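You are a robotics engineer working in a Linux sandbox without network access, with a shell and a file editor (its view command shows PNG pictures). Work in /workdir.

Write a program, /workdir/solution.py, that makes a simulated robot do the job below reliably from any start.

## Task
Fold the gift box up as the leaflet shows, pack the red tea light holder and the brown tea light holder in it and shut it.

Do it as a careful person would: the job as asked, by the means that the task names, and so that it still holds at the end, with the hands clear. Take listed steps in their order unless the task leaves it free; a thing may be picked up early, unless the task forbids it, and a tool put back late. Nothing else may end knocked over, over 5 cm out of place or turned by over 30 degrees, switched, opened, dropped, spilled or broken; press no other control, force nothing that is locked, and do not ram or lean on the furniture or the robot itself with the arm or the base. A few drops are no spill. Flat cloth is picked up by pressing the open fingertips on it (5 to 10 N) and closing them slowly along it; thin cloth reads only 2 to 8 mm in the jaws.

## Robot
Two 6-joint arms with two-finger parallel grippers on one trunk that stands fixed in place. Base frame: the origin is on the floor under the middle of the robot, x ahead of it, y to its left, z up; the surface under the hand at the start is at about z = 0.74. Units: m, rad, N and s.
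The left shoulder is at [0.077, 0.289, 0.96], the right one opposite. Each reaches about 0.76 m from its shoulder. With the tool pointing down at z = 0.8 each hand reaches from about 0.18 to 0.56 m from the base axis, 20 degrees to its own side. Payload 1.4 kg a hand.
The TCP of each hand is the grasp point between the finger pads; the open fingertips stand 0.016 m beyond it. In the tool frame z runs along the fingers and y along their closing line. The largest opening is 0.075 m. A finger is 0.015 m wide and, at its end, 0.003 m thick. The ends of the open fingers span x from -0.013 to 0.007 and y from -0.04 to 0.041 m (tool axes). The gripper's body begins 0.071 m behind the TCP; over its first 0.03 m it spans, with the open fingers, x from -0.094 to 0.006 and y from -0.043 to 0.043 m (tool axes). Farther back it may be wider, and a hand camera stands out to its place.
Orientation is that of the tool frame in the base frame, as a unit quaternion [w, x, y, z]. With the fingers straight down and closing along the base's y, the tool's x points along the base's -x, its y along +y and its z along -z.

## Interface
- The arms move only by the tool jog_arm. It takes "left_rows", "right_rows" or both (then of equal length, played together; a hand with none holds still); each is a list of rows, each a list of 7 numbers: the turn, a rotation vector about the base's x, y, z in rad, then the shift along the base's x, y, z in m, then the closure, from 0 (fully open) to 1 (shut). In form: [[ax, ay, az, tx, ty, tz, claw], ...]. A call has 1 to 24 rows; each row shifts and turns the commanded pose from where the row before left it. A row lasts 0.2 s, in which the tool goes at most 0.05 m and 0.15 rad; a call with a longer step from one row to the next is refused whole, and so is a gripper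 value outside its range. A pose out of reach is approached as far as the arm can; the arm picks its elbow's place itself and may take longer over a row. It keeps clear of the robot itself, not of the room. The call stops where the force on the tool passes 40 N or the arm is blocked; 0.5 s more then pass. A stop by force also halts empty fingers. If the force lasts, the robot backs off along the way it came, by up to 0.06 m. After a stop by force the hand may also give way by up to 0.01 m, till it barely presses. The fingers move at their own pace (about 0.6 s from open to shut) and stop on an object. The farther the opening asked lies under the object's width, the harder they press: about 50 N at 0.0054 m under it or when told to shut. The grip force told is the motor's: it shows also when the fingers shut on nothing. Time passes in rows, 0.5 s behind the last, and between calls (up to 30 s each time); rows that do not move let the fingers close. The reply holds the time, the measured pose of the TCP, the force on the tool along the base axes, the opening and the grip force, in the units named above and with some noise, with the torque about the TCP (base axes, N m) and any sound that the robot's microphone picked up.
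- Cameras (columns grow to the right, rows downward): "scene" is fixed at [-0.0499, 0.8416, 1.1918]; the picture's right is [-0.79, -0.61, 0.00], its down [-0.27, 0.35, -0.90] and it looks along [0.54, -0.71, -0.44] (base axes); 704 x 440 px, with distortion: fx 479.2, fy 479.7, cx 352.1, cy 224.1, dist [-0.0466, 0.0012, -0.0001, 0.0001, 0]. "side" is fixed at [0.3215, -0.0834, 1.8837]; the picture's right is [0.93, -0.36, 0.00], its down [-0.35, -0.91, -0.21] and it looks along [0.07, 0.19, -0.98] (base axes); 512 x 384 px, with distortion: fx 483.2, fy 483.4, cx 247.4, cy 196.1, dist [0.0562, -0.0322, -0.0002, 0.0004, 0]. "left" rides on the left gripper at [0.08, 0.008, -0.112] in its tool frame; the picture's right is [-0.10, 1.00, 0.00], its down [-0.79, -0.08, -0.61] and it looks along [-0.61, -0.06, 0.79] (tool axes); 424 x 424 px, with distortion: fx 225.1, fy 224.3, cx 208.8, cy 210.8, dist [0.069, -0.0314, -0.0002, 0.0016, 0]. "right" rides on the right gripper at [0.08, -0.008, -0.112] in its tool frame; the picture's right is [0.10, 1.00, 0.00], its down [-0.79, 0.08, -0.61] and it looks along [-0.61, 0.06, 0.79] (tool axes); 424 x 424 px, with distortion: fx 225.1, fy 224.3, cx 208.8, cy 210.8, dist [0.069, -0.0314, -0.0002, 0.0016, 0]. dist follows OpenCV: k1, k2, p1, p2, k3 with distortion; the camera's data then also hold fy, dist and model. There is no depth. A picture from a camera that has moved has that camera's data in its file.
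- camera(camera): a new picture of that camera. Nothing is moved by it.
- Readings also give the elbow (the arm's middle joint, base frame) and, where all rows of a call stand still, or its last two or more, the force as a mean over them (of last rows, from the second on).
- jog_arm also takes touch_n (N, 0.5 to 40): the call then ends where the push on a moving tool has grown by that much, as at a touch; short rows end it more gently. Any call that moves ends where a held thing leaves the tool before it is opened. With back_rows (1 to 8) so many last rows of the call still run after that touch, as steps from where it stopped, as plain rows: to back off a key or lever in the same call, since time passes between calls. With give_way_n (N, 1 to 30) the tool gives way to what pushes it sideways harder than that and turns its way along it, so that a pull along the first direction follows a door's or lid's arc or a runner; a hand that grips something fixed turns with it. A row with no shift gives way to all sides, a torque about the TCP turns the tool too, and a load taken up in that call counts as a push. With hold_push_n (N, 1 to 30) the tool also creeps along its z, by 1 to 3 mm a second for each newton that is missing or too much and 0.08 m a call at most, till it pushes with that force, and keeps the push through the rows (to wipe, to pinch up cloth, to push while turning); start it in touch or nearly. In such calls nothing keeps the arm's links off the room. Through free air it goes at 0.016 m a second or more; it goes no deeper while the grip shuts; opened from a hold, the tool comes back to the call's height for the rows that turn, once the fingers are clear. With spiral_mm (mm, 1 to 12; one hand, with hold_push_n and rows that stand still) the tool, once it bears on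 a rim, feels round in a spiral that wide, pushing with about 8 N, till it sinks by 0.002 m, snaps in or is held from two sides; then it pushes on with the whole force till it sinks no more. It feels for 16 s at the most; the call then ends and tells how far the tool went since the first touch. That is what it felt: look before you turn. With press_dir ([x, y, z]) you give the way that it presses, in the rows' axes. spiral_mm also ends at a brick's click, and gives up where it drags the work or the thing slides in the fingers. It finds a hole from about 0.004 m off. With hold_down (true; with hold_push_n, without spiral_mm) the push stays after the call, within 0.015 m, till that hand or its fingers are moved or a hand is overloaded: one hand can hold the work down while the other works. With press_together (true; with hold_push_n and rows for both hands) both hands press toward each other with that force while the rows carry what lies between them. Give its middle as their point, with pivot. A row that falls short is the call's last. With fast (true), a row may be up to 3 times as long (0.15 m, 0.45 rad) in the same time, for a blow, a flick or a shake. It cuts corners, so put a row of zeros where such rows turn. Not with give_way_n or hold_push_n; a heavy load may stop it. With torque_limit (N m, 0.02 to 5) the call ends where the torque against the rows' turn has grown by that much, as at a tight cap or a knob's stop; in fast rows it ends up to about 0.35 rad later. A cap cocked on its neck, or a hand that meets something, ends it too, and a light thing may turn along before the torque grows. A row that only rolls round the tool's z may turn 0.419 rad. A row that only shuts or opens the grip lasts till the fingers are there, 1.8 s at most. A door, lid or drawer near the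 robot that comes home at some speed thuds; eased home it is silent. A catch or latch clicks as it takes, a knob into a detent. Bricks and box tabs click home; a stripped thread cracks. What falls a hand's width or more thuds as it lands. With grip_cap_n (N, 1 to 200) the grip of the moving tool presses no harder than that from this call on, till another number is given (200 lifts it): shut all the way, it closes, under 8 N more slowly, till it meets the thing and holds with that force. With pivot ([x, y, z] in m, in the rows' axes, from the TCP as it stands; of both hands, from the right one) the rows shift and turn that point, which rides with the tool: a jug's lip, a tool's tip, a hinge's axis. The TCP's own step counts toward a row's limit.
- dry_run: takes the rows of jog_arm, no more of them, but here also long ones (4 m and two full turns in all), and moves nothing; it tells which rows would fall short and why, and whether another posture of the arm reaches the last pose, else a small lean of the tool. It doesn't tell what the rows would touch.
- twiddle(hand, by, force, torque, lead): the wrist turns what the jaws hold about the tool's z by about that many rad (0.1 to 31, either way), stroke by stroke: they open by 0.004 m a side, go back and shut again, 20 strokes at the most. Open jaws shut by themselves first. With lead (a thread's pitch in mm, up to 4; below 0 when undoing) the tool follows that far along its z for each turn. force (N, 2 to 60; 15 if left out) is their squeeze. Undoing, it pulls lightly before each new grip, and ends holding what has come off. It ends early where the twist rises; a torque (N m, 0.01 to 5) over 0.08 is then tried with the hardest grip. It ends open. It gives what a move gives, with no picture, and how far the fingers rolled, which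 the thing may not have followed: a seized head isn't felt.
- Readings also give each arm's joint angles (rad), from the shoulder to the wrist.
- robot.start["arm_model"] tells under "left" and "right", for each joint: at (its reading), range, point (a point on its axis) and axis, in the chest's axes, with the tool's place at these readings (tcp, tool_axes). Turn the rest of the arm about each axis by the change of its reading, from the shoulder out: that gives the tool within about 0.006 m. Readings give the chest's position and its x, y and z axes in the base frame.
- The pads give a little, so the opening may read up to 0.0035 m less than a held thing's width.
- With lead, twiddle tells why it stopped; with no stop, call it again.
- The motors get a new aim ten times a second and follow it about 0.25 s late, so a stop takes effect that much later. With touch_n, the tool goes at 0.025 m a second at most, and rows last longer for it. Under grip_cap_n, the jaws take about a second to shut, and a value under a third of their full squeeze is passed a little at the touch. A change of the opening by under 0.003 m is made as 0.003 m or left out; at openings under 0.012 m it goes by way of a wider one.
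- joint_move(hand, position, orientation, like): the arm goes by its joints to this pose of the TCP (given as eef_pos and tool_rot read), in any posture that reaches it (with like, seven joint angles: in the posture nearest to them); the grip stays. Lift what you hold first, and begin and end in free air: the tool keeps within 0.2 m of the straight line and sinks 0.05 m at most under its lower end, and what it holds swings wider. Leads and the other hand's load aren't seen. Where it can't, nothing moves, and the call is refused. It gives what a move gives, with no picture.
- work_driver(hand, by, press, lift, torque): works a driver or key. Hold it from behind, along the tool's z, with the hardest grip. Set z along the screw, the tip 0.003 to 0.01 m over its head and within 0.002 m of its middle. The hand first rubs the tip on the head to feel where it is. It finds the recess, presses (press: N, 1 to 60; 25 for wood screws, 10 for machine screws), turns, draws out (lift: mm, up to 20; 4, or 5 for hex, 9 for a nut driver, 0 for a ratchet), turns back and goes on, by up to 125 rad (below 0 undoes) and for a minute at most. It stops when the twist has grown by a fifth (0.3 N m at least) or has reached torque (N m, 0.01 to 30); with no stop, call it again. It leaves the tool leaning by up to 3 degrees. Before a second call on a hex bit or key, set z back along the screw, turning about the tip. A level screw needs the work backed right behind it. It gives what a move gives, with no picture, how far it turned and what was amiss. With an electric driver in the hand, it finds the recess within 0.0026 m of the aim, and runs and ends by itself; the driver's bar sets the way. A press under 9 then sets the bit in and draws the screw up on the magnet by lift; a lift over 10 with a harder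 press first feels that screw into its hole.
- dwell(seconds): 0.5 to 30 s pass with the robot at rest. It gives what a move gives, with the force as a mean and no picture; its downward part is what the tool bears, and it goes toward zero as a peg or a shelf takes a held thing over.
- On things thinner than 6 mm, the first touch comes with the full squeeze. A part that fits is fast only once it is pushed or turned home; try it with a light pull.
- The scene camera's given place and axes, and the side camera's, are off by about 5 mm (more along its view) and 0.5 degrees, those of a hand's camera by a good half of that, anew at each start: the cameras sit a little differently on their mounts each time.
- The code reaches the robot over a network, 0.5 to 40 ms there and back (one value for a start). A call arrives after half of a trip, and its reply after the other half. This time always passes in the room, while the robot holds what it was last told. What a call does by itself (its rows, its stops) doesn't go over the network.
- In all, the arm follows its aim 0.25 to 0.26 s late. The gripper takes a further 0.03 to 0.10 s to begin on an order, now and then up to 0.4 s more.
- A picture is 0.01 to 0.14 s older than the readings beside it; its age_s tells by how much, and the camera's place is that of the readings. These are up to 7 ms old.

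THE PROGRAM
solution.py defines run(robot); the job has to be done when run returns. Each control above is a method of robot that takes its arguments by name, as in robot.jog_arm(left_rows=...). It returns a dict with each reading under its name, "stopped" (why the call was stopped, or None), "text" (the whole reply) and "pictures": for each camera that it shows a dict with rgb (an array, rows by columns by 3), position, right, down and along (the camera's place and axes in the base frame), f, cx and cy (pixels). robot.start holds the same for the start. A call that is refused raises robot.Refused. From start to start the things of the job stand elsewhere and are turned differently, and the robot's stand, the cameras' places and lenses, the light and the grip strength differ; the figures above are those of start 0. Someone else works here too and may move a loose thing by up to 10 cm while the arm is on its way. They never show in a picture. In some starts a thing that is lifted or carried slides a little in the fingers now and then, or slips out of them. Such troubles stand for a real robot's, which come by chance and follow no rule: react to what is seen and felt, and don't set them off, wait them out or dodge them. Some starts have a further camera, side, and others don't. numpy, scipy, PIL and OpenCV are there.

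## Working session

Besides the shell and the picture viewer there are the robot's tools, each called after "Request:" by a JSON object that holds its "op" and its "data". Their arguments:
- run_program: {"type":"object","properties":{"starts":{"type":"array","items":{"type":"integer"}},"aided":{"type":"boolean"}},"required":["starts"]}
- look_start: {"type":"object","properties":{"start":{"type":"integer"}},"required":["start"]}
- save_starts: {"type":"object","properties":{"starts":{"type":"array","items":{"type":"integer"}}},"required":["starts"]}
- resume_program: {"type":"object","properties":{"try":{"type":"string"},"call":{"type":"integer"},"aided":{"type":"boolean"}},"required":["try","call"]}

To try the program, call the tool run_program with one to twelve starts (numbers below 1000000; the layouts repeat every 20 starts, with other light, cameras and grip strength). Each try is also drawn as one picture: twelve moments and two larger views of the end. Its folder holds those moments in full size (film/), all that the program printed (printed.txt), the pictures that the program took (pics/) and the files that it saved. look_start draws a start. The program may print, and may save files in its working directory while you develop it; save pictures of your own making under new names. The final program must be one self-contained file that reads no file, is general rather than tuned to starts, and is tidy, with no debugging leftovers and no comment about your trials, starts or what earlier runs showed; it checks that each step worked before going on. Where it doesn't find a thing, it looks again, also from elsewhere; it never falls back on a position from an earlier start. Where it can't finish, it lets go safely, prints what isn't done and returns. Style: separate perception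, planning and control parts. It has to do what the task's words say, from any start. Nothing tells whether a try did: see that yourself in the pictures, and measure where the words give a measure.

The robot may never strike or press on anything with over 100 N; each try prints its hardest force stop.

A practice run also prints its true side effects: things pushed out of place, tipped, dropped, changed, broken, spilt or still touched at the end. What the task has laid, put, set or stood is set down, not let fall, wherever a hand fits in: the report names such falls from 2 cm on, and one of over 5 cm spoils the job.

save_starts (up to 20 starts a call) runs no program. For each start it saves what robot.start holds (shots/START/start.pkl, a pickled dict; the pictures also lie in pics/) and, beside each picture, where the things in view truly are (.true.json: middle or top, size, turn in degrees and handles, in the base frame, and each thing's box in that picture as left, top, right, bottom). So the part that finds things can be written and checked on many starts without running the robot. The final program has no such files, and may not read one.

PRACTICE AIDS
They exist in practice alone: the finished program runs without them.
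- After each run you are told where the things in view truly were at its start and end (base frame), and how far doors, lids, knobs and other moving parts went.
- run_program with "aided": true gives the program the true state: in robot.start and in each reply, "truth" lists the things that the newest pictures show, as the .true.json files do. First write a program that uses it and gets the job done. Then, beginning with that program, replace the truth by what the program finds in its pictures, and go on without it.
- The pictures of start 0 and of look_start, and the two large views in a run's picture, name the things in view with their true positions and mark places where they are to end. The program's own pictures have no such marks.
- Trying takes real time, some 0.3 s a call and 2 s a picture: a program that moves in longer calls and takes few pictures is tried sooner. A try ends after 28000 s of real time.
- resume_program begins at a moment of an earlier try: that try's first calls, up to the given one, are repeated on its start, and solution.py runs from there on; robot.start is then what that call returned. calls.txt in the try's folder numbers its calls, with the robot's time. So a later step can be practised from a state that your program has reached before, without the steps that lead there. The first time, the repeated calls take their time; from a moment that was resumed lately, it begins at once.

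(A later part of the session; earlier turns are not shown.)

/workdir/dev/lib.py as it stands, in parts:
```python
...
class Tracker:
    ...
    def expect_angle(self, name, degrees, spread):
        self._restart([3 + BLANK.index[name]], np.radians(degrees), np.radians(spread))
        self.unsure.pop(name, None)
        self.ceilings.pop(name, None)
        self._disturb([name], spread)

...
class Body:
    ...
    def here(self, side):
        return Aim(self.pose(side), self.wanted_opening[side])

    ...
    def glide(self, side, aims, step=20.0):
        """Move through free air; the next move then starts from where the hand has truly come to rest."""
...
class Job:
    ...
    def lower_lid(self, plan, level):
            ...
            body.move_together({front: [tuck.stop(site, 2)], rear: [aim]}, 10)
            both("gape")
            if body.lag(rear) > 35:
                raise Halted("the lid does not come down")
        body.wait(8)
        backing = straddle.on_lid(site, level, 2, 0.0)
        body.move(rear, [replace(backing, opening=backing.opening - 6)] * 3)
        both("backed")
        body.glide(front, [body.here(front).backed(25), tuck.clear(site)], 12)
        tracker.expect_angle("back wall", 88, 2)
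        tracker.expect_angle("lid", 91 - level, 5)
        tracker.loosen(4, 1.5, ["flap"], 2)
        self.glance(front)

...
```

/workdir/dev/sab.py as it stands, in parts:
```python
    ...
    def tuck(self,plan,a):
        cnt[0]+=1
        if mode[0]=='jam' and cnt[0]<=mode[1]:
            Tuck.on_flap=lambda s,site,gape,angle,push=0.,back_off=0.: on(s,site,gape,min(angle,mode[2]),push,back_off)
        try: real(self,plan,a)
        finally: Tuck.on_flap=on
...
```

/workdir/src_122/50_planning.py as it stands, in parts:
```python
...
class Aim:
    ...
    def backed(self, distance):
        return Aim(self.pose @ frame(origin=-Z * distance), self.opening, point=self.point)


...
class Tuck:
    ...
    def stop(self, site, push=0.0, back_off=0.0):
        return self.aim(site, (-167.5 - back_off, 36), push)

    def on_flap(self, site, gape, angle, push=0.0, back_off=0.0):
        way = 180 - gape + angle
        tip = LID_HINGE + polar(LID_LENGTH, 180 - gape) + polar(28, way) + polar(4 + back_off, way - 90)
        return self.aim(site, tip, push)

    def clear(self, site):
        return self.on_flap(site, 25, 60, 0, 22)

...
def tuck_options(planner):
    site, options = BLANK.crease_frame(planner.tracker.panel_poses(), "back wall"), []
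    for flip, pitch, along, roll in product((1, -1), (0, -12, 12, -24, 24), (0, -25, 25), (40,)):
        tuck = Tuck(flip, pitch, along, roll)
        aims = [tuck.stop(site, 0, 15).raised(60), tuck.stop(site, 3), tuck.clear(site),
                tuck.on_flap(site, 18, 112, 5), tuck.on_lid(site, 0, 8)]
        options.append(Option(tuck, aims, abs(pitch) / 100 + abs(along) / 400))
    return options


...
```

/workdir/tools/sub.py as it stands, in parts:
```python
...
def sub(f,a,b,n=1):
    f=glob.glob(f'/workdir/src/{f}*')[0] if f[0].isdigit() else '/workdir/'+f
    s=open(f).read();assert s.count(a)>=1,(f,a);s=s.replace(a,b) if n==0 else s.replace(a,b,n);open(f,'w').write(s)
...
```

```bash
cd /workdir; for d in runs/121_start* runs/123_start* runs/114_start18*; do echo -n "${d#runs/}: "; grep -E "^[0-9]+ (backed|trimmed|push [0-9.]+ (70|11[0-9]|120)|down) " $d/out.txt | python3 -c "
import sys,re
o=[]
for l in sys.stdin:
    w=l.split();D=re.search(r' D(-?\d+)',l).group(1);P=re.search(r' P(-?\d+)',l).group(1);B=re.search(r' B(-?\d+)',l).group(1)
    tag={'backed':'b','trimmed':'t','push':'p','down':''}[w[1]]
    o.append(f'{tag}{180-int(B)-int(D)}/{P}')
print(' '.join(o))"; done
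```

```text
121_start121: 121_start124: 121_start127: 121_start140: 129/60 130/60 b20/60 t20/60 p20/69 p18/103 p19/104 18/106 18/108 17/108 16/108 15/108 12/107 -2/88 -2/88 -2/88 -3/88
121_start141: 121_start160: 129/63 130/63 b20/63 t20/63 p20/65 p18/102 p17/108 17/111 17/112 13/113 13/114 13/114 11/114 7/106 -2/88 -2/88 -3/87
121_start161: 121_start181: 123_start131: 129/60 133/59 133/59 b18/59 t19/59 t20/59 p20/67 p19/102 p19/103 19/105 19/105 19/109 17/108 15/108 9/99 -2/88 -2/88 -2/88 -3/87
123_start137: 128/62 129/62 b20/62 t20/62 p20/67 p19/100 p18/104 18/104 18/103 18/106 15/109 15/109 13/109 12/105 -2/88 -2/88 -3/87
123_start151: 133/52 135/52 b18/54 t18/54 t22/54 p21/73 p21/105 p21/108 21/109 20/112 17/111 16/111 14/112 9/103 -2/88 -2/88 -3/85 -3/85
123_start171: 129/66 129/66 130/66 b20/66 p20/72 p19/106 p19/109 20/110 19/111 18/111 14/111 12/110 10/106 -2/88 -2/88 -2/88 -2/88
114_start180: 129/62 129/62 b22/62 p21/68 p21/108 p20/110 20/111 19/111 18/111 14/108 13/107 11/106 -2/88 -2/88 -2/85 -3/85
114_start181: Traceback (most recent call last):
  File "<string>", line 5, in <module>
    w=l.split();D=re.search(r' D(-?\d+)',l).group(1);P=re.search(r' P(-?\d+)',l).group(1);B=re.search(r' B(-?\d+)',l).group(1)
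                  ^^^^^^^^^^^^^^^^^^^^^^^^^^^^^^^
AttributeError: 'NoneType' object has no attribute 'group'
Traceback (most recent call last):
  File "<string>", line 5, in <module>
    w=l.split();D=re.search(r' D(-?\d+)',l).group(1);P=re.search(r' P(-?\d+)',l).group(1);B=re.search(r' B(-?\d+)',l).group(1)
                  ^^^^^^^^^^^^^^^^^^^^^^^^^^^^^^^
AttributeError: 'NoneType' object has no attribute 'group'
Traceback (most recent call last):
  File "<string>", line 5, in <module>
    w=l.split();D=re.search(r' D(-?\d+)',l).group(1);P=re.search(r' P(-?\d+)',l).group(1);B=re.search(r' B(-?\d+)',l).group(1)
                  ^^^^^^^^^^^^^^^^^^^^^^^^^^^^^^^
AttributeError: 'NoneType' object has no attribute 'group'
Traceback (most recent call last):
  File "<string>", line 5, in <module>
    w=l.split();D=re.search(r' D(-?\d+)',l).group(1);P=re.search(r' P(-?\d+)',l).group(1);B=re.search(r' B(-?\d+)',l).group(1)
                  ^^^^^^^^^^^^^^^^^^^^^^^^^^^^^^^
AttributeError: 'NoneType' object has no attribute 'group'
Traceback (most recent call last):
  File "<string>", line 5, in <module>
    w=l.split();D=re.search(r' D(-?\d+)',l).group(1);P=re.search(r' P(-?\d+)',l).group(1);B=re.search(r' B(-?\d+)',l).group(1)
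                  ^^^^^^^^^^^^^^^^^^^^^^^^^^^^^^^
AttributeError: 'NoneType' object has no attribute 'group'
Traceback (most recent call last):
  File "<string>", line 5, in <module>
    w=l.split();D=re.search(r' D(-?\d+)',l).group(1);P=re.search(r' P(-?\d+)',l).group(1);B=re.search(r' B(-?\d+)',l).group(1)
                  ^^^^^^^^^^^^^^^^^^^^^^^^^^^^^^^
AttributeError: 'NoneType' object has no attribute 'group'
Traceback (most recent call last):
  File "<string>", line 5, in <module>
    w=l.split();D=re.search(r' D(-?\d+)',l).group(1);P=re.search(r' P(-?\d+)',l).group(1);B=re.search(r' B(-?\d+)',l).group(1)
                  ^^^^^^^^^^^^^^^^^^^^^^^^^^^^^^^
AttributeError: 'NoneType' object has no attribute 'group'
```

```bash
cd /workdir; cat > /tmp/e.py <<'EOF'
from sub import *
sub('70','''        body.glide(front, [body.here(front).backed(25), tuck.clear(site)], 12)
        tracker.expect_angle("back wall", 88, 2)''','''        body.glide(front, [tuck.round_flap(site), tuck.clear(site)], 12)
        tracker.expect_angle("back wall", 88, 2)''')
sub('50','''    def on_flap(self, site, gape, angle, push=0.0, back_off=0.0):''','''    def round_flap(self, site):
        """A point on the way up from the stop, far enough out for the fingers not to hook under the flap."""
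        return self.stop(site).backed(70)

    def on_flap(self, site, gape, angle, push=0.0, back_off=0.0):''')
sub('50','''tuck.stop(site, 3), tuck.clear(site),''','''tuck.stop(site, 3), tuck.round_flap(site), tuck.clear(site),''')
EOF
PYTHONPATH=tools python3 /tmp/e.py; python3 tools/build.py; grep -n "def backed" -A4 src/*.py; grep -n "def tuck_options" -A9 src/50_planning.py; cp dev/whole.py solution.py
cat > tools/h <<'EOF'
#!/bin/bash
# hitches and near misses of a batch
for d in /workdir/runs/$1_start*; do echo "== ${d##*_} $(grep -E 'MARK (D|fail)' $d/out.txt | tail -1 | cut -c1-40) strokes $(grep -cE '^[0-9]+ top ' $d/out.txt) slides $(grep -cE '^[0-9]+ slide ' $d/out.txt)"; grep -E "HITCH|MOVED|UNFIN|Traceback|Error| loose " $d/out.txt | cut -d'|' -f1 | cut -c1-130; done
EOF
chmod +x tools/h
```

```text
src/50_planning.py:22:    def backed(self, distance):
src/50_planning.py-23-        return Aim(self.pose @ frame(origin=-Z * distance), self.opening, point=self.point)
src/50_planning.py-24-
src/50_planning.py-25-
src/50_planning.py-26-def attitude(flip, roll=0.0, pitch=0.0):
671:def tuck_options(planner):
672-    site, options = BLANK.crease_frame(planner.tracker.panel_poses(), "back wall"), []
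673-    for flip, pitch, along, roll in product((1, -1), (0, -12, 12, -24, 24), (0, -25, 25), (40,)):
674-        tuck = Tuck(flip, pitch, along, roll)
675-        aims = [tuck.stop(site, 0, 15).raised(60), tuck.stop(site, 3), tuck.round_flap(site), tuck.clear(site),
676-                tuck.on_flap(site, 18, 112, 5), tuck.on_lid(site, 0, 8)]
677-        options.append(Option(tuck, aims, abs(pitch) / 100 + abs(along) / 400))
678-    return options
679-
680-
```

Request:
{"op": "run_program", "data": {"starts": [176,177,178,179,182,183,184,185,186,187,188,189], "aided": true}}

```text
start 176: the program ran to its end; ended at 643 s after 243 calls; force stops 0; side effects: gift on the floor; gift walnut on the floor; picture: runs/126_start176/film.png
truly, at the start (base frame, m): gift box middle [0.411, -0.018, 0.741], turned 19.0 degrees; tea light holder middle [0.388, -0.309, 0.749], turned 144.0 degrees; gift box inside top [0.41, -0.017, 0.743], turned 19.0 degrees; tea light holder middle [0.286, -0.263, 0.749], turned 14.0 degrees; gift box left front ear middle [0.341, -0.155, 0.741], turned to -0.0 degrees (shut 90.0, open 0.0); gift box left back ear middle [0.272, 0.046, 0.741], turned to 0.0 degrees (shut 90.0, open 0.0); maple band middle [0.325, -0.393, 0.746], turned -90.0 degrees; gift box left side middle [0.306, -0.054, 0.741], turned to 0.0 degrees (shut 90.0, open 0.0); gift box back wall middle [0.377, 0.082, 0.741], turned to -0.0 degrees (shut 90.0, open 0.0); mill head middle [0.435, -0.393, 0.759], turned -90.0 degrees; gift box left lid wing middle [0.248, 0.148, 0.741], turned to 0.0 degrees (shut 90.0, open 0.0); gift box inner wall middle [0.462, -0.17, 0.741], turned to 0.0 degrees (shut 90.0, open 0.0); gift box wall top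 middle [0.454, -0.144, 0.741], turned to -0.0 degrees (shut 90.0, open 0.0); gift box front wall middle [0.445, -0.118, 0.741], turned to -0.0 degrees (shut 90.0, open 0.0); gift box lid middle [0.345, 0.177, 0.741], turned to 0.0 degrees (shut 90.0, open 0.0); mill collar middle [0.355, -0.488, 0.748], turned -90.0 degrees
truly, at the end (base frame, m): gift box middle [0.257, -0.204, 0.028], turned -12.0 degrees; tea light holder middle [0.388, -0.309, 0.749], turned 144.0 degrees; gift box inside top [0.257, -0.202, 0.03], turned -12.0 degrees; tea light holder middle [-0.214, -0.303, 0.009], turned 42.0 degrees; maple band middle [0.325, -0.393, 0.746], turned -90.0 degrees; mill head middle [0.435, -0.393, 0.759], turned -90.0 degrees; mill collar middle [0.355, -0.488, 0.748], turned -90.0 degrees; mill knob middle [0.455, -0.488, 0.75], turned -90.0 degrees; gift box leaflet middle [0.632, 0.036, 0.887], turned -90.0 degrees
truly, parts that move: gift box left front ear turns from 90 (shut) to 0 (open) degrees: -0 at the start, -26.7 to -0 on the way, -9.5 at the end; gift box left back ear turns from 90 (shut) to 0 (open) degrees: 0 at the start, -26.7 to 0.1 on the way, -12.4 at the end; gift box left side turns from 90 (shut) to 0 (open) degrees: 0 at the start, 0 to 145.6 on the way, 86.1 at the end; gift box back wall turns from 90 (shut) to 0 (open) degrees: -0 at the start, -0.1 to 0.2 on the way, -0 at the end; gift box left lid wing turns from 90 (shut) to 0 (open) degrees: 0 at the start, 0 to 0 on the way, 0 at the end; gift box inner wall turns from 90 (shut) to 0 (open) degrees: 0 at the start, 0 to 0 on the way, -0 at the end; gift box wall top turns from 90 (shut) to 0 (open) degrees: -0 at the start, -0 to -0 on the way, -0 at the end; gift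 box front wall turns from 90 (shut) to 0 (open) degrees: -0 at the start, -0 to 0.2 on the way, 0 at the end

start 177: the program ran to its end; ended at 2244 s after 853 calls; force stops 0; side effects: none; picture: runs/126_start177/film.png
truly, at the start (base frame, m): gift box middle [0.377, -0.007, 0.741], turned 18.0 degrees; tea light holder middle [0.337, -0.318, 0.749], turned 89.0 degrees; gift box inside top [0.377, -0.005, 0.743], turned 18.0 degrees; tea light holder middle [0.532, -0.251, 0.749], turned -24.0 degrees; pyramid post middle [0.39, 0.442, 0.8], turned -90.0 degrees; pyramid post middle [0.39, 0.502, 0.8], turned -90.0 degrees; pyramid post middle [0.39, 0.562, 0.8], turned -90.0 degrees; turned tree middle [0.295, 0.477, 0.765], turned -90.0 degrees; turned tree middle [0.295, 0.537, 0.765], turned -90.0 degrees; top cross middle [0.492, 0.492, 0.745], turned -90.0 degrees; gift box left front ear middle [0.305, -0.143, 0.741], turned to -0.0 degrees (shut 90.0, open 0.0); pyramid post middle [0.39, 0.622, 0.8], turned -90.0 degrees; maple band middle [0.325, -0.393, 0.746], turned -90.0 degrees; turned tree middle [0.295, 0.597, 0.765], turned -90.0 degrees; gift box inner wall middle [0.426, -0.159, 0.741], turned to 0.0 degrees (shut 90.0, open 0.0); mill head middle [0.435, -0.393, 0.759], turned -90.0 degrees
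truly, at the end (base frame, m): gift box middle [0.401, -0.038, 0.741], turned 0.0 degrees; tea light holder middle [0.363, -0.038, 0.752], turned -17.0 degrees; gift box inside top [0.401, -0.036, 0.743], turned 0.0 degrees; tea light holder middle [0.433, -0.036, 0.752], turned 3.0 degrees; gift box wall top middle [0.401, -0.116, 0.789], turned to 91.9 degrees (shut 90.0, open 0.0); gift box lid middle [0.401, -0.031, 0.787], turned to 93.8 degrees (shut 90.0, open 0.0); gift box inner wall middle [0.401, -0.112, 0.766], turned to 87.2 degrees (shut 90.0, open 0.0); gift box front wall middle [0.401, -0.12, 0.766], turned to 89.4 degrees (shut 90.0, open 0.0); gift box lid flap middle [0.401, -0.108, 0.764], turned to 86.0 degrees (shut 90.0, open 0.0); turned tree middle [0.295, 0.537, 0.765], turned -90.0 degrees; gift box left front ear middle [0.343, -0.116, 0.765], turned to 89.6 degrees (shut 90.0, open 0.0); turned tree middle [0.295, 0.477, 0.765], turned -90.0 degrees; gift box right front ear middle [0.458, -0.116, 0.766], turned to 89.6 degrees (shut 90.0, open 0.0); pyramid post middle [0.39, 0.502, 0.8], turned -90.0 degrees; turned tree middle [0.295, 0.597, 0.765], turned -90.0 degrees; pyramid post middle [0.39, 0.562, 0.8], turned -90.0 degrees
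truly, parts that move: gift box left front ear turns from 90 (shut) to 0 (open) degrees: -0 at the start, -47.1 to 139.7 on the way, 89.6 at the end; gift box inner wall turns from 90 (shut) to 0 (open) degrees: 0 at the start, 0 to 109.9 on the way, 87.2 at the end; gift box lid flap turns from 90 (shut) to 0 (open) degrees: 0 at the start, 0 to 114.1 on the way, 86 at the end; gift box left side turns from 90 (shut) to 0 (open) degrees: 0 at the start, 0 to 151.2 on the way, 90.1 at the end; gift box right lid wing turns from 90 (shut) to 0 (open) degrees: 0 at the start, 0 to 162.6 on the way, 97.1 at the end; gift box front wall turns from 90 (shut) to 0 (open) degrees: -0 at the start, -0.2 to 90.6 on the way, 89.4 at the end; gift box left lid wing turns from 90 (shut) to 0 (open) degrees: 0 at the start, 0 to 159.5 on the way, 92.1 at the end; gift box left back ear turns from 90 (shut) to 0 (open) degrees: 0 at the start, -47 to 146.6 on the way, 89.5 at the end

start 178: the program ran to its end; ended at 1966 s after 760 calls; force stops 1, the hardest at 40 N; side effects: none; picture: runs/126_start178/film.png
truly, at the start (base frame, m): gift box middle [0.334, 0.097, 0.741], turned 33.0 degrees; tea light holder middle [0.339, -0.146, 0.749], turned -133.0 degrees; gift box inside top [0.334, 0.098, 0.743], turned 33.0 degrees; tea light holder middle [0.245, -0.201, 0.749], turned -9.0 degrees; gift box back wall middle [0.278, 0.186, 0.741], turned to -0.0 degrees (shut 90.0, open 0.0); gift box left side middle [0.241, 0.037, 0.741], turned to 0.0 degrees (shut 90.0, open 0.0); gift box front wall middle [0.391, 0.007, 0.741], turned to -0.0 degrees (shut 90.0, open 0.0); gift box right side middle [0.428, 0.156, 0.741], turned to 0.0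 degrees (shut 90.0, open 0.0); gift box left back ear middle [0.185, 0.126, 0.741], turned to 0.0 degrees (shut 90.0, open 0.0); gift box wall top middle [0.406, -0.016, 0.741], turned to -0.0 degrees (shut 90.0, open 0.0); gift box right back ear middle [0.371, 0.245, 0.741], turned to 0.0 degrees (shut 90.0, open 0.0); gift box left front ear middle [0.299, -0.053, 0.741], turned to -0.0 degrees (shut 90.0, open 0.0); mill head middle [0.385, -0.343, 0.759], turned -90.0 degrees; gift box right front ear middle [0.485, 0.066, 0.741], turned to -0.0 degrees (shut 90.0, open 0.0); gift box inner wall middle [0.421, -0.038, 0.741], turned to -0.0 degrees (shut 90.0, open 0.0); gift box leaflet middle [0.584, 0.111, 0.887], turned -90.0 degrees
truly, at the end (base frame, m): gift box middle [0.388, -0.005, 0.741], turned 0.0 degrees; tea light holder middle [0.35, -0.004, 0.752], turned -149.0 degrees; gift box inside top [0.388, -0.004, 0.743], turned 0.0 degrees; tea light holder middle [0.423, -0.003, 0.752], turned -160.0 degrees; gift box wall top middle [0.389, -0.084, 0.789], turned to 91.0 degrees (shut 90.0, open 0.0); gift box lid middle [0.388, 0.0, 0.786], turned to 93.0 degrees (shut 90.0, open 0.0); turned tree middle [0.245, 0.527, 0.765], turned -90.0 degrees; pyramid post middle [0.34, 0.552, 0.8], turned -90.0 degrees; gift box inner wall middle [0.389, -0.08, 0.766], turned to 88.1 degrees (shut 90.0, open 0.0); gift box front wall middle [0.389, -0.087, 0.766], turned to 89.4 degrees (shut 90.0, open 0.0); pyramid post middle [0.34, 0.492, 0.8], turned -90.0 degrees; gift box lid flap middle [0.389, -0.076, 0.763], turned to 87.1 degrees (shut 90.0, open 0.0); turned tree middle [0.245, 0.587, 0.765], turned -90.0 degrees; gift box left front ear middle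 [0.331, -0.084, 0.766], turned to 89.6 degrees (shut 90.0, open 0.0); pyramid post middle [0.34, 0.612, 0.8], turned -90.0 degrees; gift box right lid wing middle [0.469, -0.002, 0.768], turned to 94.6 degrees (shut 90.0, open 0.0)
truly, parts that move: gift box back wall turns from 90 (shut) to 0 (open) degrees: -0 at the start, -1.1 to 90.5 on the way, 89.4 at the end; gift box left side turns from 90 (shut) to 0 (open) degrees: 0 at the start, 0 to 145.3 on the way, 89.5 at the end; gift box front wall turns from 90 (shut) to 0 (open) degrees: -0 at the start, -0.2 to 90.9 on the way, 89.4 at the end; gift box right side turns from 90 (shut) to 0 (open) degrees: 0 at the start, 0 to 149 on the way, 89.5 at the end; gift box left back ear turns from 90 (shut) to 0 (open) degrees: 0 at the start, -25.6 to 147 on the way, 89.5 at the end; gift box wall top turns from 90 (shut) to 0 (open) degrees: -0 at the start, -0 to 108.2 on the way, 91 at the end; gift box right back ear turns from 90 (shut) to 0 (open) degrees: 0 at the start, -38.4 to 147.3 on the way, 89.5 at the end; gift box left front ear turns from 90 (shut) to 0 (open) degrees: -0 at the start, -25.7 to 138.6 on the way, 89.6 at the end

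start 179: the program ran to its end; ended at 2334 s after 861 calls; force stops 0; side effects: none; picture: runs/126_start179/film.png
truly, at the start (base frame, m): gift box middle [0.346, 0.027, 0.741], turned 5.0 degrees; tea light holder middle [0.383, -0.224, 0.749], turned 58.0 degrees; gift box inside top [0.346, 0.028, 0.743], turned 5.0 degrees; tea light holder middle [0.497, -0.266, 0.749], turned 178.0 degrees; gift box left side middle [0.236, 0.018, 0.741], turned to 0.0 degrees (shut 90.0, open 0.0); gift box left back ear middle [0.228, 0.122, 0.741], turned to 0.0 degrees (shut 90.0, open 0.0); gift box back wall middle [0.338, 0.132, 0.741], turned to -0.0 degrees (shut 90.0, open 0.0); gift box left front ear middle [0.245, -0.089, 0.741], turned to -0.0 degrees (shut 90.0, open 0.0); gift box front wall middle [0.355, -0.079, 0.741], turned to -0.0 degrees (shut 90.0, open 0.0); gift box wall top middle [0.357, -0.106, 0.741], turned to -0.0 degrees (shut 90.0, open 0.0); mill head middle [0.385, -0.343, 0.759], turned -90.0 degrees; gift box right side middle [0.456, 0.036, 0.741], turned to 0.0 degrees (shut 90.0, open 0.0); gift box inner wall middle [0.359, -0.133, 0.741], turned to 0.0 degrees (shut 90.0, open 0.0); gift box left lid wing middle [0.229, 0.227, 0.741], turned to 0.0 degrees (shut 90.0, open 0.0); maple band middle [0.275, -0.343, 0.746], turned -90.0 degrees; gift box lid middle [0.329, 0.232, 0.741], turned to 0.0 degrees (shut 90.0, open 0.0)
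truly, at the end (base frame, m): gift box middle [0.325, -0.022, 0.741], turned -11.0 degrees; tea light holder middle [0.358, -0.026, 0.752], turned 133.0 degrees; gift box inside top [0.326, -0.02, 0.743], turned -11.0 degrees; tea light holder middle [0.287, -0.013, 0.752], turned 43.0 degrees; gift box lid middle [0.327, -0.015, 0.786], turned to 94.9 degrees (shut 90.0, open 0.0); gift box wall top middle [0.311, -0.099, 0.79], turned to 89.2 degrees (shut 90.0, open 0.0); gift box left lid wing middle [0.246, -0.002, 0.768], turned to 91.9 degrees (shut 90.0, open 0.0); gift box left side middle [0.24, -0.006, 0.766], turned to 89.9 degrees (shut 90.0, open 0.0); gift box back wall middle [0.34, 0.059, 0.766], turned to 87.6 degrees (shut 90.0, open 0.0); gift box left back ear middle [0.281, 0.066, 0.766], turned to 89.4 degrees (shut 90.0, open 0.0); gift box inner wall middle [0.312, -0.095, 0.766], turned to 90.0 degrees (shut 90.0, open 0.0); gift box lid flap middle [0.313, -0.091, 0.763], turned to 84.8 degrees (shut 90.0, open 0.0); gift box front wall middle [0.31, -0.102, 0.766], turned to 89.4 degrees (shut 90.0, open 0.0); gift box left front ear middle [0.255, -0.089, 0.766], turned to 89.6 degrees (shut 90.0, open 0.0); gift box right lid wing middle [0.404, -0.032, 0.768], turned to 97.9 degrees (shut 90.0, open 0.0); gift box right side middle [0.411, -0.038, 0.766], turned to 89.7 degrees (shut 90.0, open 0.0)
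truly, parts that move: gift box left side turns from 90 (shut) to 0 (open) degrees: 0 at the start, 0 to 147.3 on the way, 89.9 at the end; gift box left back ear turns from 90 (shut) to 0 (open) degrees: 0 at the start, -30.7 to 147.7 on the way, 89.4 at the end; gift box back wall turns from 90 (shut) to 0 (open) degrees: -0 at the start, -0.6 to 90.5 on the way, 87.6 at the end; gift box left front ear turns from 90 (shut) to 0 (open) degrees: -0 at the start, -30.8 to 139.5 on the way, 89.6 at the end; gift box front wall turns from 90 (shut) to 0 (open) degrees: -0 at the start, -0.1 to 90.9 on the way, 89.4 at the end; gift box wall top turns from 90 (shut) to 0 (open) degrees: -0 at the start, -0.1 to 107.9 on the way, 89.2 at the end; gift box right side turns from 90 (shut) to 0 (open) degrees: 0 at the start, 0 to 145.3 on the way, 89.7 at the end; gift box inner wall turns from 90 (shut) to 0 (open) degrees: 0 at the start, -0.1 to 109.7 on the way, 90 at the end

start 182: the program ran to its end; ended at 2240 s after 848 calls; force stops 0; side effects: none; picture: runs/126_start182/film.png
truly, at the start (base frame, m): gift box middle [0.336, 0.162, 0.741], turned -8.0 degrees; tea light holder middle [0.25, -0.086, 0.749], turned 34.0 degrees; gift box inside top [0.336, 0.163, 0.743], turned -8.0 degrees; tea light holder middle [0.476, -0.151, 0.749], turned 171.0 degrees; mill collar middle [0.305, -0.338, 0.748], turned -90.0 degrees; gift box left side middle [0.226, 0.178, 0.741], turned to 0.0 degrees (shut 90.0, open 0.0); gift box front wall middle [0.321, 0.057, 0.741], turned to -0.0 degrees (shut 90.0, open 0.0); mill foot middle [0.455, -0.458, 0.827], turned -90.0 degrees; gift box left front ear middle [0.211, 0.071, 0.741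], turned to -0.0 degrees (shut 90.0, open 0.0); gift box wall top middle [0.317, 0.03, 0.741], turned to -0.0 degrees (shut 90.0, open 0.0); mill knob middle [0.405, -0.338, 0.75], turned -90.0 degrees; gift box back wall middle [0.351, 0.266, 0.741], turned to -0.0 degrees (shut 90.0, open 0.0); gift box right side middle [0.445, 0.146, 0.741], turned to 0.0 degrees (shut 90.0, open 0.0); gift box inner wall middle [0.313, 0.003, 0.741], turned to 0.0 degrees (shut 90.0, open 0.0); gift box left back ear middle [0.242, 0.282, 0.741], turned to 0.0 degrees (shut 90.0, open 0.0); gift box right front ear middle [0.43, 0.039, 0.741], turned to -0.0 degrees (shut 90.0, open 0.0)
truly, at the end (base frame, m): gift box middle [0.385, 0.086, 0.741], turned -2.0 degrees; gift box inside top [0.385, 0.087, 0.743], turned -2.0 degrees; tea light holder middle [0.425, 0.086, 0.752], turned -129.0 degrees; gift box lid middle [0.385, 0.091, 0.786], turned to 92.5 degrees (shut 90.0, open 0.0); gift box left lid wing middle [0.304, 0.092, 0.768], turned to 93.5 degrees (shut 90.0, open 0.0); gift box wall top middle [0.381, 0.007, 0.79], turned to 90.3 degrees (shut 90.0, open 0.0); gift box left side middle [0.298, 0.089, 0.766], turned to 89.4 degrees (shut 90.0, open 0.0); gift box back wall middle [0.388, 0.167, 0.766], turned to 90.0 degrees (shut 90.0, open 0.0); gift box left back ear middle [0.328, 0.166, 0.766], turned to 89.6 degrees (shut 90.0, open 0.0); gift box inner wall middle [0.382, 0.011, 0.766], turned to 88.9 degrees (shut 90.0, open 0.0); gift box lid flap middle [0.382, 0.015, 0.763], turned to 87.6 degrees (shut 90.0, open 0.0); gift box left front ear middle [0.324, 0.01, 0.766], turned to 89.6 degrees (shut 90.0, open 0.0); gift box front wall middle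 [0.381, 0.004, 0.766], turned to 89.4 degrees (shut 90.0, open 0.0); gift box right lid wing middle [0.465, 0.085, 0.768], turned to 95.0 degrees (shut 90.0, open 0.0); gift box right back ear middle [0.447, 0.162, 0.766], turned to 89.6 degrees (shut 90.0, open 0.0); gift box right side middle [0.471, 0.082, 0.766], turned to 89.4 degrees (shut 90.0, open 0.0)
truly, parts that move: gift box left side turns from 90 (shut) to 0 (open) degrees: 0 at the start, 0 to 144.6 on the way, 89.4 at the end; gift box front wall turns from 90 (shut) to 0 (open) degrees: -0 at the start, -0.2 to 91.2 on the way, 89.4 at the end; gift box left front ear turns from 90 (shut) to 0 (open) degrees: -0 at the start, -23.7 to 139.5 on the way, 89.6 at the end; gift box wall top turns from 90 (shut) to 0 (open) degrees: -0 at the start, -0.1 to 113.8 on the way, 90.3 at the end; gift box back wall turns from 90 (shut) to 0 (open) degrees: -0 at the start, -1.2 to 90.5 on the way, 90 at the end; gift box right side turns from 90 (shut) to 0 (open) degrees: 0 at the start, 0 to 144.4 on the way, 89.4 at the end; gift box inner wall turns from 90 (shut) to 0 (open) degrees: 0 at the start, -0.6 to 106.4 on the way, 88.9 at the end; gift box left back ear turns from 90 (shut) to 0 (open) degrees: 0 at the start, -23.7 to 147.3 on the way, 89.6 at the end

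start 183: the program ran to its end; ended at 2199 s after 850 calls; force stops 0; side effects: none; picture: runs/126_start183/film.png
truly, at the start (base frame, m): gift box middle [0.308, -0.083, 0.741], turned -3.0 degrees; tea light holder middle [0.494, -0.187, 0.749], turned -13.0 degrees; gift box inside top [0.308, -0.081, 0.743], turned -3.0 degrees; tea light holder middle [0.284, -0.315, 0.749], turned 104.0 degrees; mill head middle [0.385, -0.393, 0.759], turned -90.0 degrees; maple band middle [0.275, -0.393, 0.746], turned -90.0 degrees; gift box back wall middle [0.314, 0.023, 0.741], turned to -0.0 degrees (shut 90.0, open 0.0); mill collar middle [0.305, -0.488, 0.748], turned -90.0 degrees; gift box left back ear middle [0.204, 0.029, 0.741], turned to 0.0 degrees (shut 90.0, open 0.0); gift box left side middle [0.197, -0.076, 0.741], turned to 0.0 degrees (shut 90.0, open 0.0); mill knob middle [0.405, -0.488, 0.75], turned -90.0 degrees; gift box lid middle [0.32, 0.123, 0.741], turned to 0.0 degrees (shut 90.0, open 0.0); gift box right back ear middle [0.424, 0.016, 0.741], turned to 0.0 degrees (shut 90.0, open 0.0); gift box right side middle [0.418, -0.089, 0.741], turned to 0.0 degrees (shut 90.0, open 0.0); gift box left lid wing middle [0.22, 0.133, 0.741], turned to 0.0 degrees (shut 90.0, open 0.0); gift box front wall middle [0.301, -0.188, 0.741], turned to -0.0 degrees (shut 90.0, open 0.0)
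truly, at the end (base frame, m): gift box middle [0.388, -0.046, 0.741], turned -2.0 degrees; tea light holder middle [0.35, -0.044, 0.752], turned 47.0 degrees; gift box inside top [0.388, -0.044, 0.743], turned -2.0 degrees; tea light holder middle [0.419, -0.042, 0.752], turned -157.0 degrees; gift box lid middle [0.388, -0.039, 0.786], turned to 94.5 degrees (shut 90.0, open 0.0); gift box left lid wing middle [0.308, -0.038, 0.768], turned to 96.2 degrees (shut 90.0, open 0.0); gift box wall top middle [0.385, -0.124, 0.789], turned to 93.4 degrees (shut 90.0, open 0.0); gift box left side middle [0.301, -0.042, 0.766], turned to 89.6 degrees (shut 90.0, open 0.0); gift box left back ear middle [0.331, 0.035, 0.766], turned to 89.4 degrees (shut 90.0, open 0.0); gift box back wall middle [0.391, 0.036, 0.766], turned to 88.0 degrees (shut 90.0, open 0.0); gift box lid flap middle [0.385, -0.116, 0.763], turned to 85.2 degrees (shut 90.0, open 0.0); gift box inner wall middle [0.385, -0.121, 0.765], turned to 85.8 degrees (shut 90.0, open 0.0); gift box left front ear middle [0.327, -0.122, 0.766], turned to 89.6 degrees (shut 90.0, open 0.0); gift box front wall middle [0.384, -0.128, 0.766], turned to 89.4 degrees (shut 90.0, open 0.0); gift box right lid wing middle [0.468, -0.045, 0.768], turned to 95.5 degrees (shut 90.0, open 0.0); gift box right side middle [0.474, -0.049, 0.766], turned to 89.6 degrees (shut 90.0, open 0.0)
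truly, parts that move: gift box back wall turns from 90 (shut) to 0 (open) degrees: -0 at the start, -0.6 to 90.5 on the way, 88 at the end; gift box left back ear turns from 90 (shut) to 0 (open) degrees: 0 at the start, -24.9 to 147.2 on the way, 89.4 at the end; gift box left side turns from 90 (shut) to 0 (open) degrees: 0 at the start, 0 to 145 on the way, 89.6 at the end; gift box lid turns from 90 (shut) to 0 (open) degrees: 0 at the start, -0.7 to 94.5 on the way, 94.5 at the end; gift box right back ear turns from 90 (shut) to 0 (open) degrees: 0 at the start, -36.3 to 147.9 on the way, 89.4 at the end; gift box right side turns from 90 (shut) to 0 (open) degrees: 0 at the start, 0 to 148.5 on the way, 89.6 at the end; gift box left lid wing turns from 90 (shut) to 0 (open) degrees: 0 at the start, 0 to 160.6 on the way, 96.2 at the end; gift box front wall turns from 90 (shut) to 0 (open) degrees: -0 at the start, -0.2 to 90.7 on the way, 89.4 at the end

start 184: the program ran to its end; ended at 2487 s after 956 calls; force stops 2, the hardest at 40 N; side effects: none; picture: runs/126_start184/film.png
truly, at the start (base frame, m): gift box middle [0.27, 0.182, 0.741], turned 11.0 degrees; tea light holder middle [0.357, -0.089, 0.749], turned -14.0 degrees; gift box inside top [0.27, 0.184, 0.743], turned 11.0 degrees; tea light holder middle [0.524, -0.117, 0.749], turned 139.0 degrees; gift box leaflet middle [0.533, 0.202, 0.887], turned -90.0 degrees; gift box right side middle [0.379, 0.202, 0.741], turned to 0.0 degrees (shut 90.0, open 0.0); mill collar middle [0.255, -0.338, 0.748], turned -90.0 degrees; gift box right back ear middle [0.36, 0.306, 0.741], turned to 0.0 degrees (shut 90.0, open 0.0); mill knob middle [0.355, -0.338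, 0.75], turned -90.0 degrees; mill foot middle [0.405, -0.458, 0.827], turned -90.0 degrees; gift box back wall middle [0.251, 0.286, 0.741], turned to -0.0 degrees (shut 90.0, open 0.0); gift box right front ear middle [0.399, 0.097, 0.741], turned to -0.0 degrees (shut 90.0, open 0.0); pepper mill leaflet middle [0.533, -0.458, 0.887], turned -90.0 degrees; mill head middle [0.335, -0.243, 0.759], turned -90.0 degrees; gift box right lid wing middle [0.331, 0.406, 0.741], turned to 0.0 degrees (shut 90.0, open 0.0); maple band middle [0.225, -0.243, 0.746], turned -90.0 degrees
truly, at the end (base frame, m): gift box middle [0.356, 0.07, 0.741], turned 3.0 degrees; tea light holder middle [0.317, 0.068, 0.752], turned -15.0 degrees; gift box inside top [0.355, 0.072, 0.743], turned 3.0 degrees; tea light holder middle [0.391, 0.076, 0.752], turned 95.0 degrees; gift box lid middle [0.355, 0.076, 0.786], turned to 93.0 degrees (shut 90.0, open 0.0); gift box back wall middle [0.351, 0.152, 0.766], turned to 89.4 degrees (shut 90.0, open 0.0); gift box right lid wing middle [0.436, 0.078, 0.768], turned to 94.3 degrees (shut 90.0, open 0.0); gift box left back ear middle [0.291, 0.145, 0.766], turned to 89.5 degrees (shut 90.0, open 0.0); gift box right side middle [0.442, 0.075, 0.766], turned to 89.8 degrees (shut 90.0, open 0.0); gift box wall top middle [0.36, -0.008, 0.789], turned to 91.5 degrees (shut 90.0, open 0.0); gift box left lid wing middle [0.275, 0.069, 0.768], turned to 93.9 degrees (shut 90.0, open 0.0); gift box leaflet middle [0.533, 0.202, 0.887], turned -90.0 degrees; gift box left side middle [0.269, 0.065, 0.766], turned to 89.5 degrees (shut 90.0, open 0.0); gift box lid flap middle [0.36, 0.0, 0.763], turned to 87.1 degrees (shut 90.0, open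 0.0); gift box inner wall middle [0.36, -0.004, 0.766], turned to 87.6 degrees (shut 90.0, open 0.0); gift box front wall middle [0.36, -0.011, 0.766], turned to 89.4 degrees (shut 90.0, open 0.0)
truly, parts that move: gift box right side turns from 90 (shut) to 0 (open) degrees: 0 at the start, 0 to 146.4 on the way, 89.8 at the end; gift box right back ear turns from 90 (shut) to 0 (open) degrees: 0 at the start, -27.9 to 147.8 on the way, 89.6 at the end; gift box back wall turns from 90 (shut) to 0 (open) degrees: -0 at the start, -1.3 to 90.5 on the way, 89.4 at the end; gift box right front ear turns from 90 (shut) to 0 (open) degrees: -0 at the start, -27.9 to 138.7 on the way, 89.6 at the end; gift box right lid wing turns from 90 (shut) to 0 (open) degrees: 0 at the start, 0 to 163.5 on the way, 94.3 at the end; gift box front wall turns from 90 (shut) to 0 (open) degrees: -0 at the start, -0.2 to 90.9 on the way, 89.4 at the end; gift box lid turns from 90 (shut) to 0 (open) degrees: 0 at the start, -0.7 to 93 on the way, 93 at the end; gift box wall top turns from 90 (shut) to 0 (open) degrees: -0 at the start, -0.1 to 114.3 on the way, 91.5 at the end

start 185: the program ran to its end; ended at 2341 s after 887 calls; force stops 1, the hardest at 40 N; side effects: none; picture: runs/126_start185/film.png
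truly, at the start (base frame, m): gift box middle [0.285, 0.052, 0.741], turned 20.0 degrees; tea light holder middle [0.197, -0.238, 0.749], turned 79.0 degrees; gift box inside top [0.285, 0.053, 0.743], turned 20.0 degrees; tea light holder middle [0.354, -0.233, 0.749], turned 151.0 degrees; gift box front wall middle [0.321, -0.048, 0.741], turned to -0.0 degrees (shut 90.0, open 0.0); gift box left side middle [0.181, 0.015, 0.741], turned to 0.0 degrees (shut 90.0, open 0.0); gift box wall top middle [0.33, -0.074, 0.741], turned to -0.0 degrees (shut 90.0, open 0.0); gift box left front ear middle [0.217, -0.087, 0.741], turned to -0.0 degrees (shut 90.0, open 0.0); mill head middle [0.335, -0.393, 0.759], turned -90.0 degrees; gift box inner wall middle [0.339, -0.099, 0.741], turned to 0.0 degrees (shut 90.0, open 0.0); gift box right side middle [0.39, 0.088, 0.741], turned to 0.0 degrees (shut 90.0, open 0.0); gift box back wall middle [0.25, 0.151, 0.741], turned to -0.0 degrees (shut 90.0, open 0.0); gift box right front ear middle [0.425, -0.013, 0.741], turned to -0.0 degrees (shut 90.0, open 0.0); maple band middle [0.225, -0.393, 0.746], turned -90.0 degrees; gift box left back ear middle [0.146, 0.114, 0.741], turned to 0.0 degrees (shut 90.0, open 0.0); gift box leaflet middle [0.533, 0.052, 0.887], turned -90.0 degrees
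truly, at the end (base frame, m): gift box middle [0.352, -0.033, 0.741], turned 1.0 degrees; gift box inside top [0.352, -0.031, 0.743], turned 1.0 degrees; tea light holder middle [0.383, -0.032, 0.752], turned 33.0 degrees; gift box lid middle [0.352, -0.026, 0.786], turned to 94.5 degrees (shut 90.0, open 0.0); gift box left lid wing middle [0.271, -0.03, 0.768], turned to 94.8 degrees (shut 90.0, open 0.0); gift box wall top middle [0.353, -0.112, 0.79], turned to 90.1 degrees (shut 90.0, open 0.0); gift box back wall middle [0.351, 0.049, 0.766], turned to 87.9 degrees (shut 90.0, open 0.0); gift box left back ear middle [0.291, 0.044, 0.766], turned to 89.4 degrees (shut 90.0, open 0.0); gift box left side middle [0.265, -0.035, 0.766], turned to 89.6 degrees (shut 90.0, open 0.0); gift box lid flap middle [0.353, -0.103, 0.763], turned to 85.2 degrees (shut 90.0, open 0.0); gift box inner wall middle [0.353, -0.108, 0.766], turned to 89.1 degrees (shut 90.0, open 0.0); gift box right back ear middle [0.41, 0.046, 0.766], turned to 89.4 degrees (shut 90.0, open 0.0); gift box right lid wing middle [0.431, -0.027, 0.768], turned to 98.1 degrees (shut 90.0, open 0.0); gift box left front ear middle [0.296, -0.113, 0.766], turned to 89.6 degrees (shut 90.0, open 0.0); gift box front wall middle [0.354, -0.115, 0.766], turned to 89.4 degrees (shut 90.0, open 0.0); gift box right side middle [0.439, -0.032, 0.766], turned to 89.6 degrees (shut 90.0, open 0.0)
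truly, parts that move: gift box front wall turns from 90 (shut) to 0 (open) degrees: -0 at the start, -0.2 to 90.8 on the way, 89.4 at the end; gift box left side turns from 90 (shut) to 0 (open) degrees: 0 at the start, 0 to 143.1 on the way, 89.6 at the end; gift box wall top turns from 90 (shut) to 0 (open) degrees: -0 at the start, -0 to 118.5 on the way, 90.1 at the end; gift box left front ear turns from 90 (shut) to 0 (open) degrees: -0 at the start, -19.7 to 139.9 on the way, 89.6 at the end; gift box inner wall turns from 90 (shut) to 0 (open) degrees: 0 at the start, 0 to 108.8 on the way, 89.1 at the end; gift box right side turns from 90 (shut) to 0 (open) degrees: 0 at the start, 0 to 148.5 on the way, 89.6 at the end; gift box back wall turns from 90 (shut) to 0 (open) degrees: -0 at the start, -1.1 to 90.5 on the way, 87.9 at the end; gift box right front ear turns from 90 (shut) to 0 (open) degrees: -0 at the start, -36.1 to 138.5 on the way, 89.6 at the end

start 186: the program ran to its end; ended at 2165 s after 870 calls; force stops 0; side effects: none; picture: runs/126_start186/film.png
truly, at the start (base frame, m): gift box middle [0.379, 0.204, 0.741], turned 19.0 degrees; tea light holder middle [0.348, -0.036, 0.749], turned 4.0 degrees; gift box inside top [0.379, 0.206, 0.743], turned 19.0 degrees; tea light holder middle [0.361, -0.128, 0.749], turned 14.0 degrees; mill collar middle [0.355, -0.338, 0.748], turned -90.0 degrees; mill foot middle [0.505, -0.458, 0.827], turned -90.0 degrees; mill knob middle [0.455, -0.338, 0.75], turned -90.0 degrees; pepper mill leaflet middle [0.633, -0.458, 0.887], turned -90.0 degrees; gift box left side middle [0.274, 0.169, 0.741], turned to 0.0 degrees (shut 90.0, open 0.0); gift box back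 wall middle [0.346, 0.305, 0.741], turned to -0.0 degrees (shut 90.0, open 0.0); gift box left back ear middle [0.241, 0.269, 0.741], turned to 0.0 degrees (shut 90.0, open 0.0); mill head middle [0.435, -0.243, 0.759], turned -90.0 degrees; maple band middle [0.325, -0.243, 0.746], turned -90.0 degrees; mill barrel middle [0.49, -0.663, 0.775], turned -90.0 degrees; gift box front wall middle [0.413, 0.104, 0.741], turned to -0.0 degrees (shut 90.0, open 0.0); gift box left front ear middle [0.309, 0.067, 0.741], turned to -0.0 degrees (shut 90.0, open 0.0)
truly, at the end (base frame, m): gift box middle [0.35, 0.041, 0.741], turned 2.0 degrees; tea light holder middle [0.308, 0.041, 0.752], turned -144.0 degrees; gift box inside top [0.35, 0.043, 0.743], turned 2.0 degrees; tea light holder middle [0.386, 0.043, 0.752], turned -91.0 degrees; gift box right back ear middle [0.408, 0.121, 0.766], turned to 89.5 degrees (shut 90.0, open 0.0); gift box lid middle [0.35, 0.047, 0.786], turned to 93.2 degrees (shut 90.0, open 0.0); gift box back wall middle [0.348, 0.123, 0.766], turned to 89.2 degrees (shut 90.0, open 0.0); gift box right lid wing middle [0.43, 0.047, 0.768], turned to 96.8 degrees (shut 90.0, open 0.0); gift box right side middle [0.437, 0.044, 0.766], turned to 89.5 degrees (shut 90.0, open 0.0); gift box left back ear middle [0.288, 0.118, 0.766], turned to 89.5 degrees (shut 90.0, open 0.0); gift box wall top middle [0.352, -0.037, 0.79], turned to 90.3 degrees (shut 90.0, open 0.0); gift box left lid wing middle [0.269, 0.042, 0.768], turned to 91.6 degrees (shut 90.0, open 0.0); gift box left side middle [0.263, 0.039, 0.766], turned to 89.5 degrees (shut 90.0, open 0.0); gift box right front ear middle [0.41, -0.036, 0.766], turned to 89.6 degrees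 (shut 90.0, open 0.0); gift box lid flap middle [0.352, -0.03, 0.763], turned to 86.8 degrees (shut 90.0, open 0.0); gift box inner wall middle [0.352, -0.033, 0.766], turned to 88.8 degrees (shut 90.0, open 0.0)
truly, parts that move: gift box left side turns from 90 (shut) to 0 (open) degrees: 0 at the start, 0 to 142.4 on the way, 89.5 at the end; gift box back wall turns from 90 (shut) to 0 (open) degrees: -0 at the start, -0.3 to 90.5 on the way, 89.2 at the end; gift box left back ear turns from 90 (shut) to 0 (open) degrees: 0 at the start, -17.9 to 147.5 on the way, 89.5 at the end; gift box front wall turns from 90 (shut) to 0 (open) degrees: -0 at the start, -0.1 to 90.8 on the way, 89.4 at the end; gift box left front ear turns from 90 (shut) to 0 (open) degrees: -0 at the start, -17.9 to 139 on the way, 89.6 at the end; gift box right side turns from 90 (shut) to 0 (open) degrees: 0 at the start, 0 to 149 on the way, 89.5 at the end; gift box lid turns from 90 (shut) to 0 (open) degrees: -0 at the start, -0.6 to 93.2 on the way, 93.2 at the end; gift box right back ear turns from 90 (shut) to 0 (open) degrees: 0 at the start, -38.4 to 147.5 on the way, 89.5 at the end

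start 187: the program ran to its end; ended at 2751 s after 1018 calls; force stops 0; side effects: none; picture: runs/126_start187/film.png
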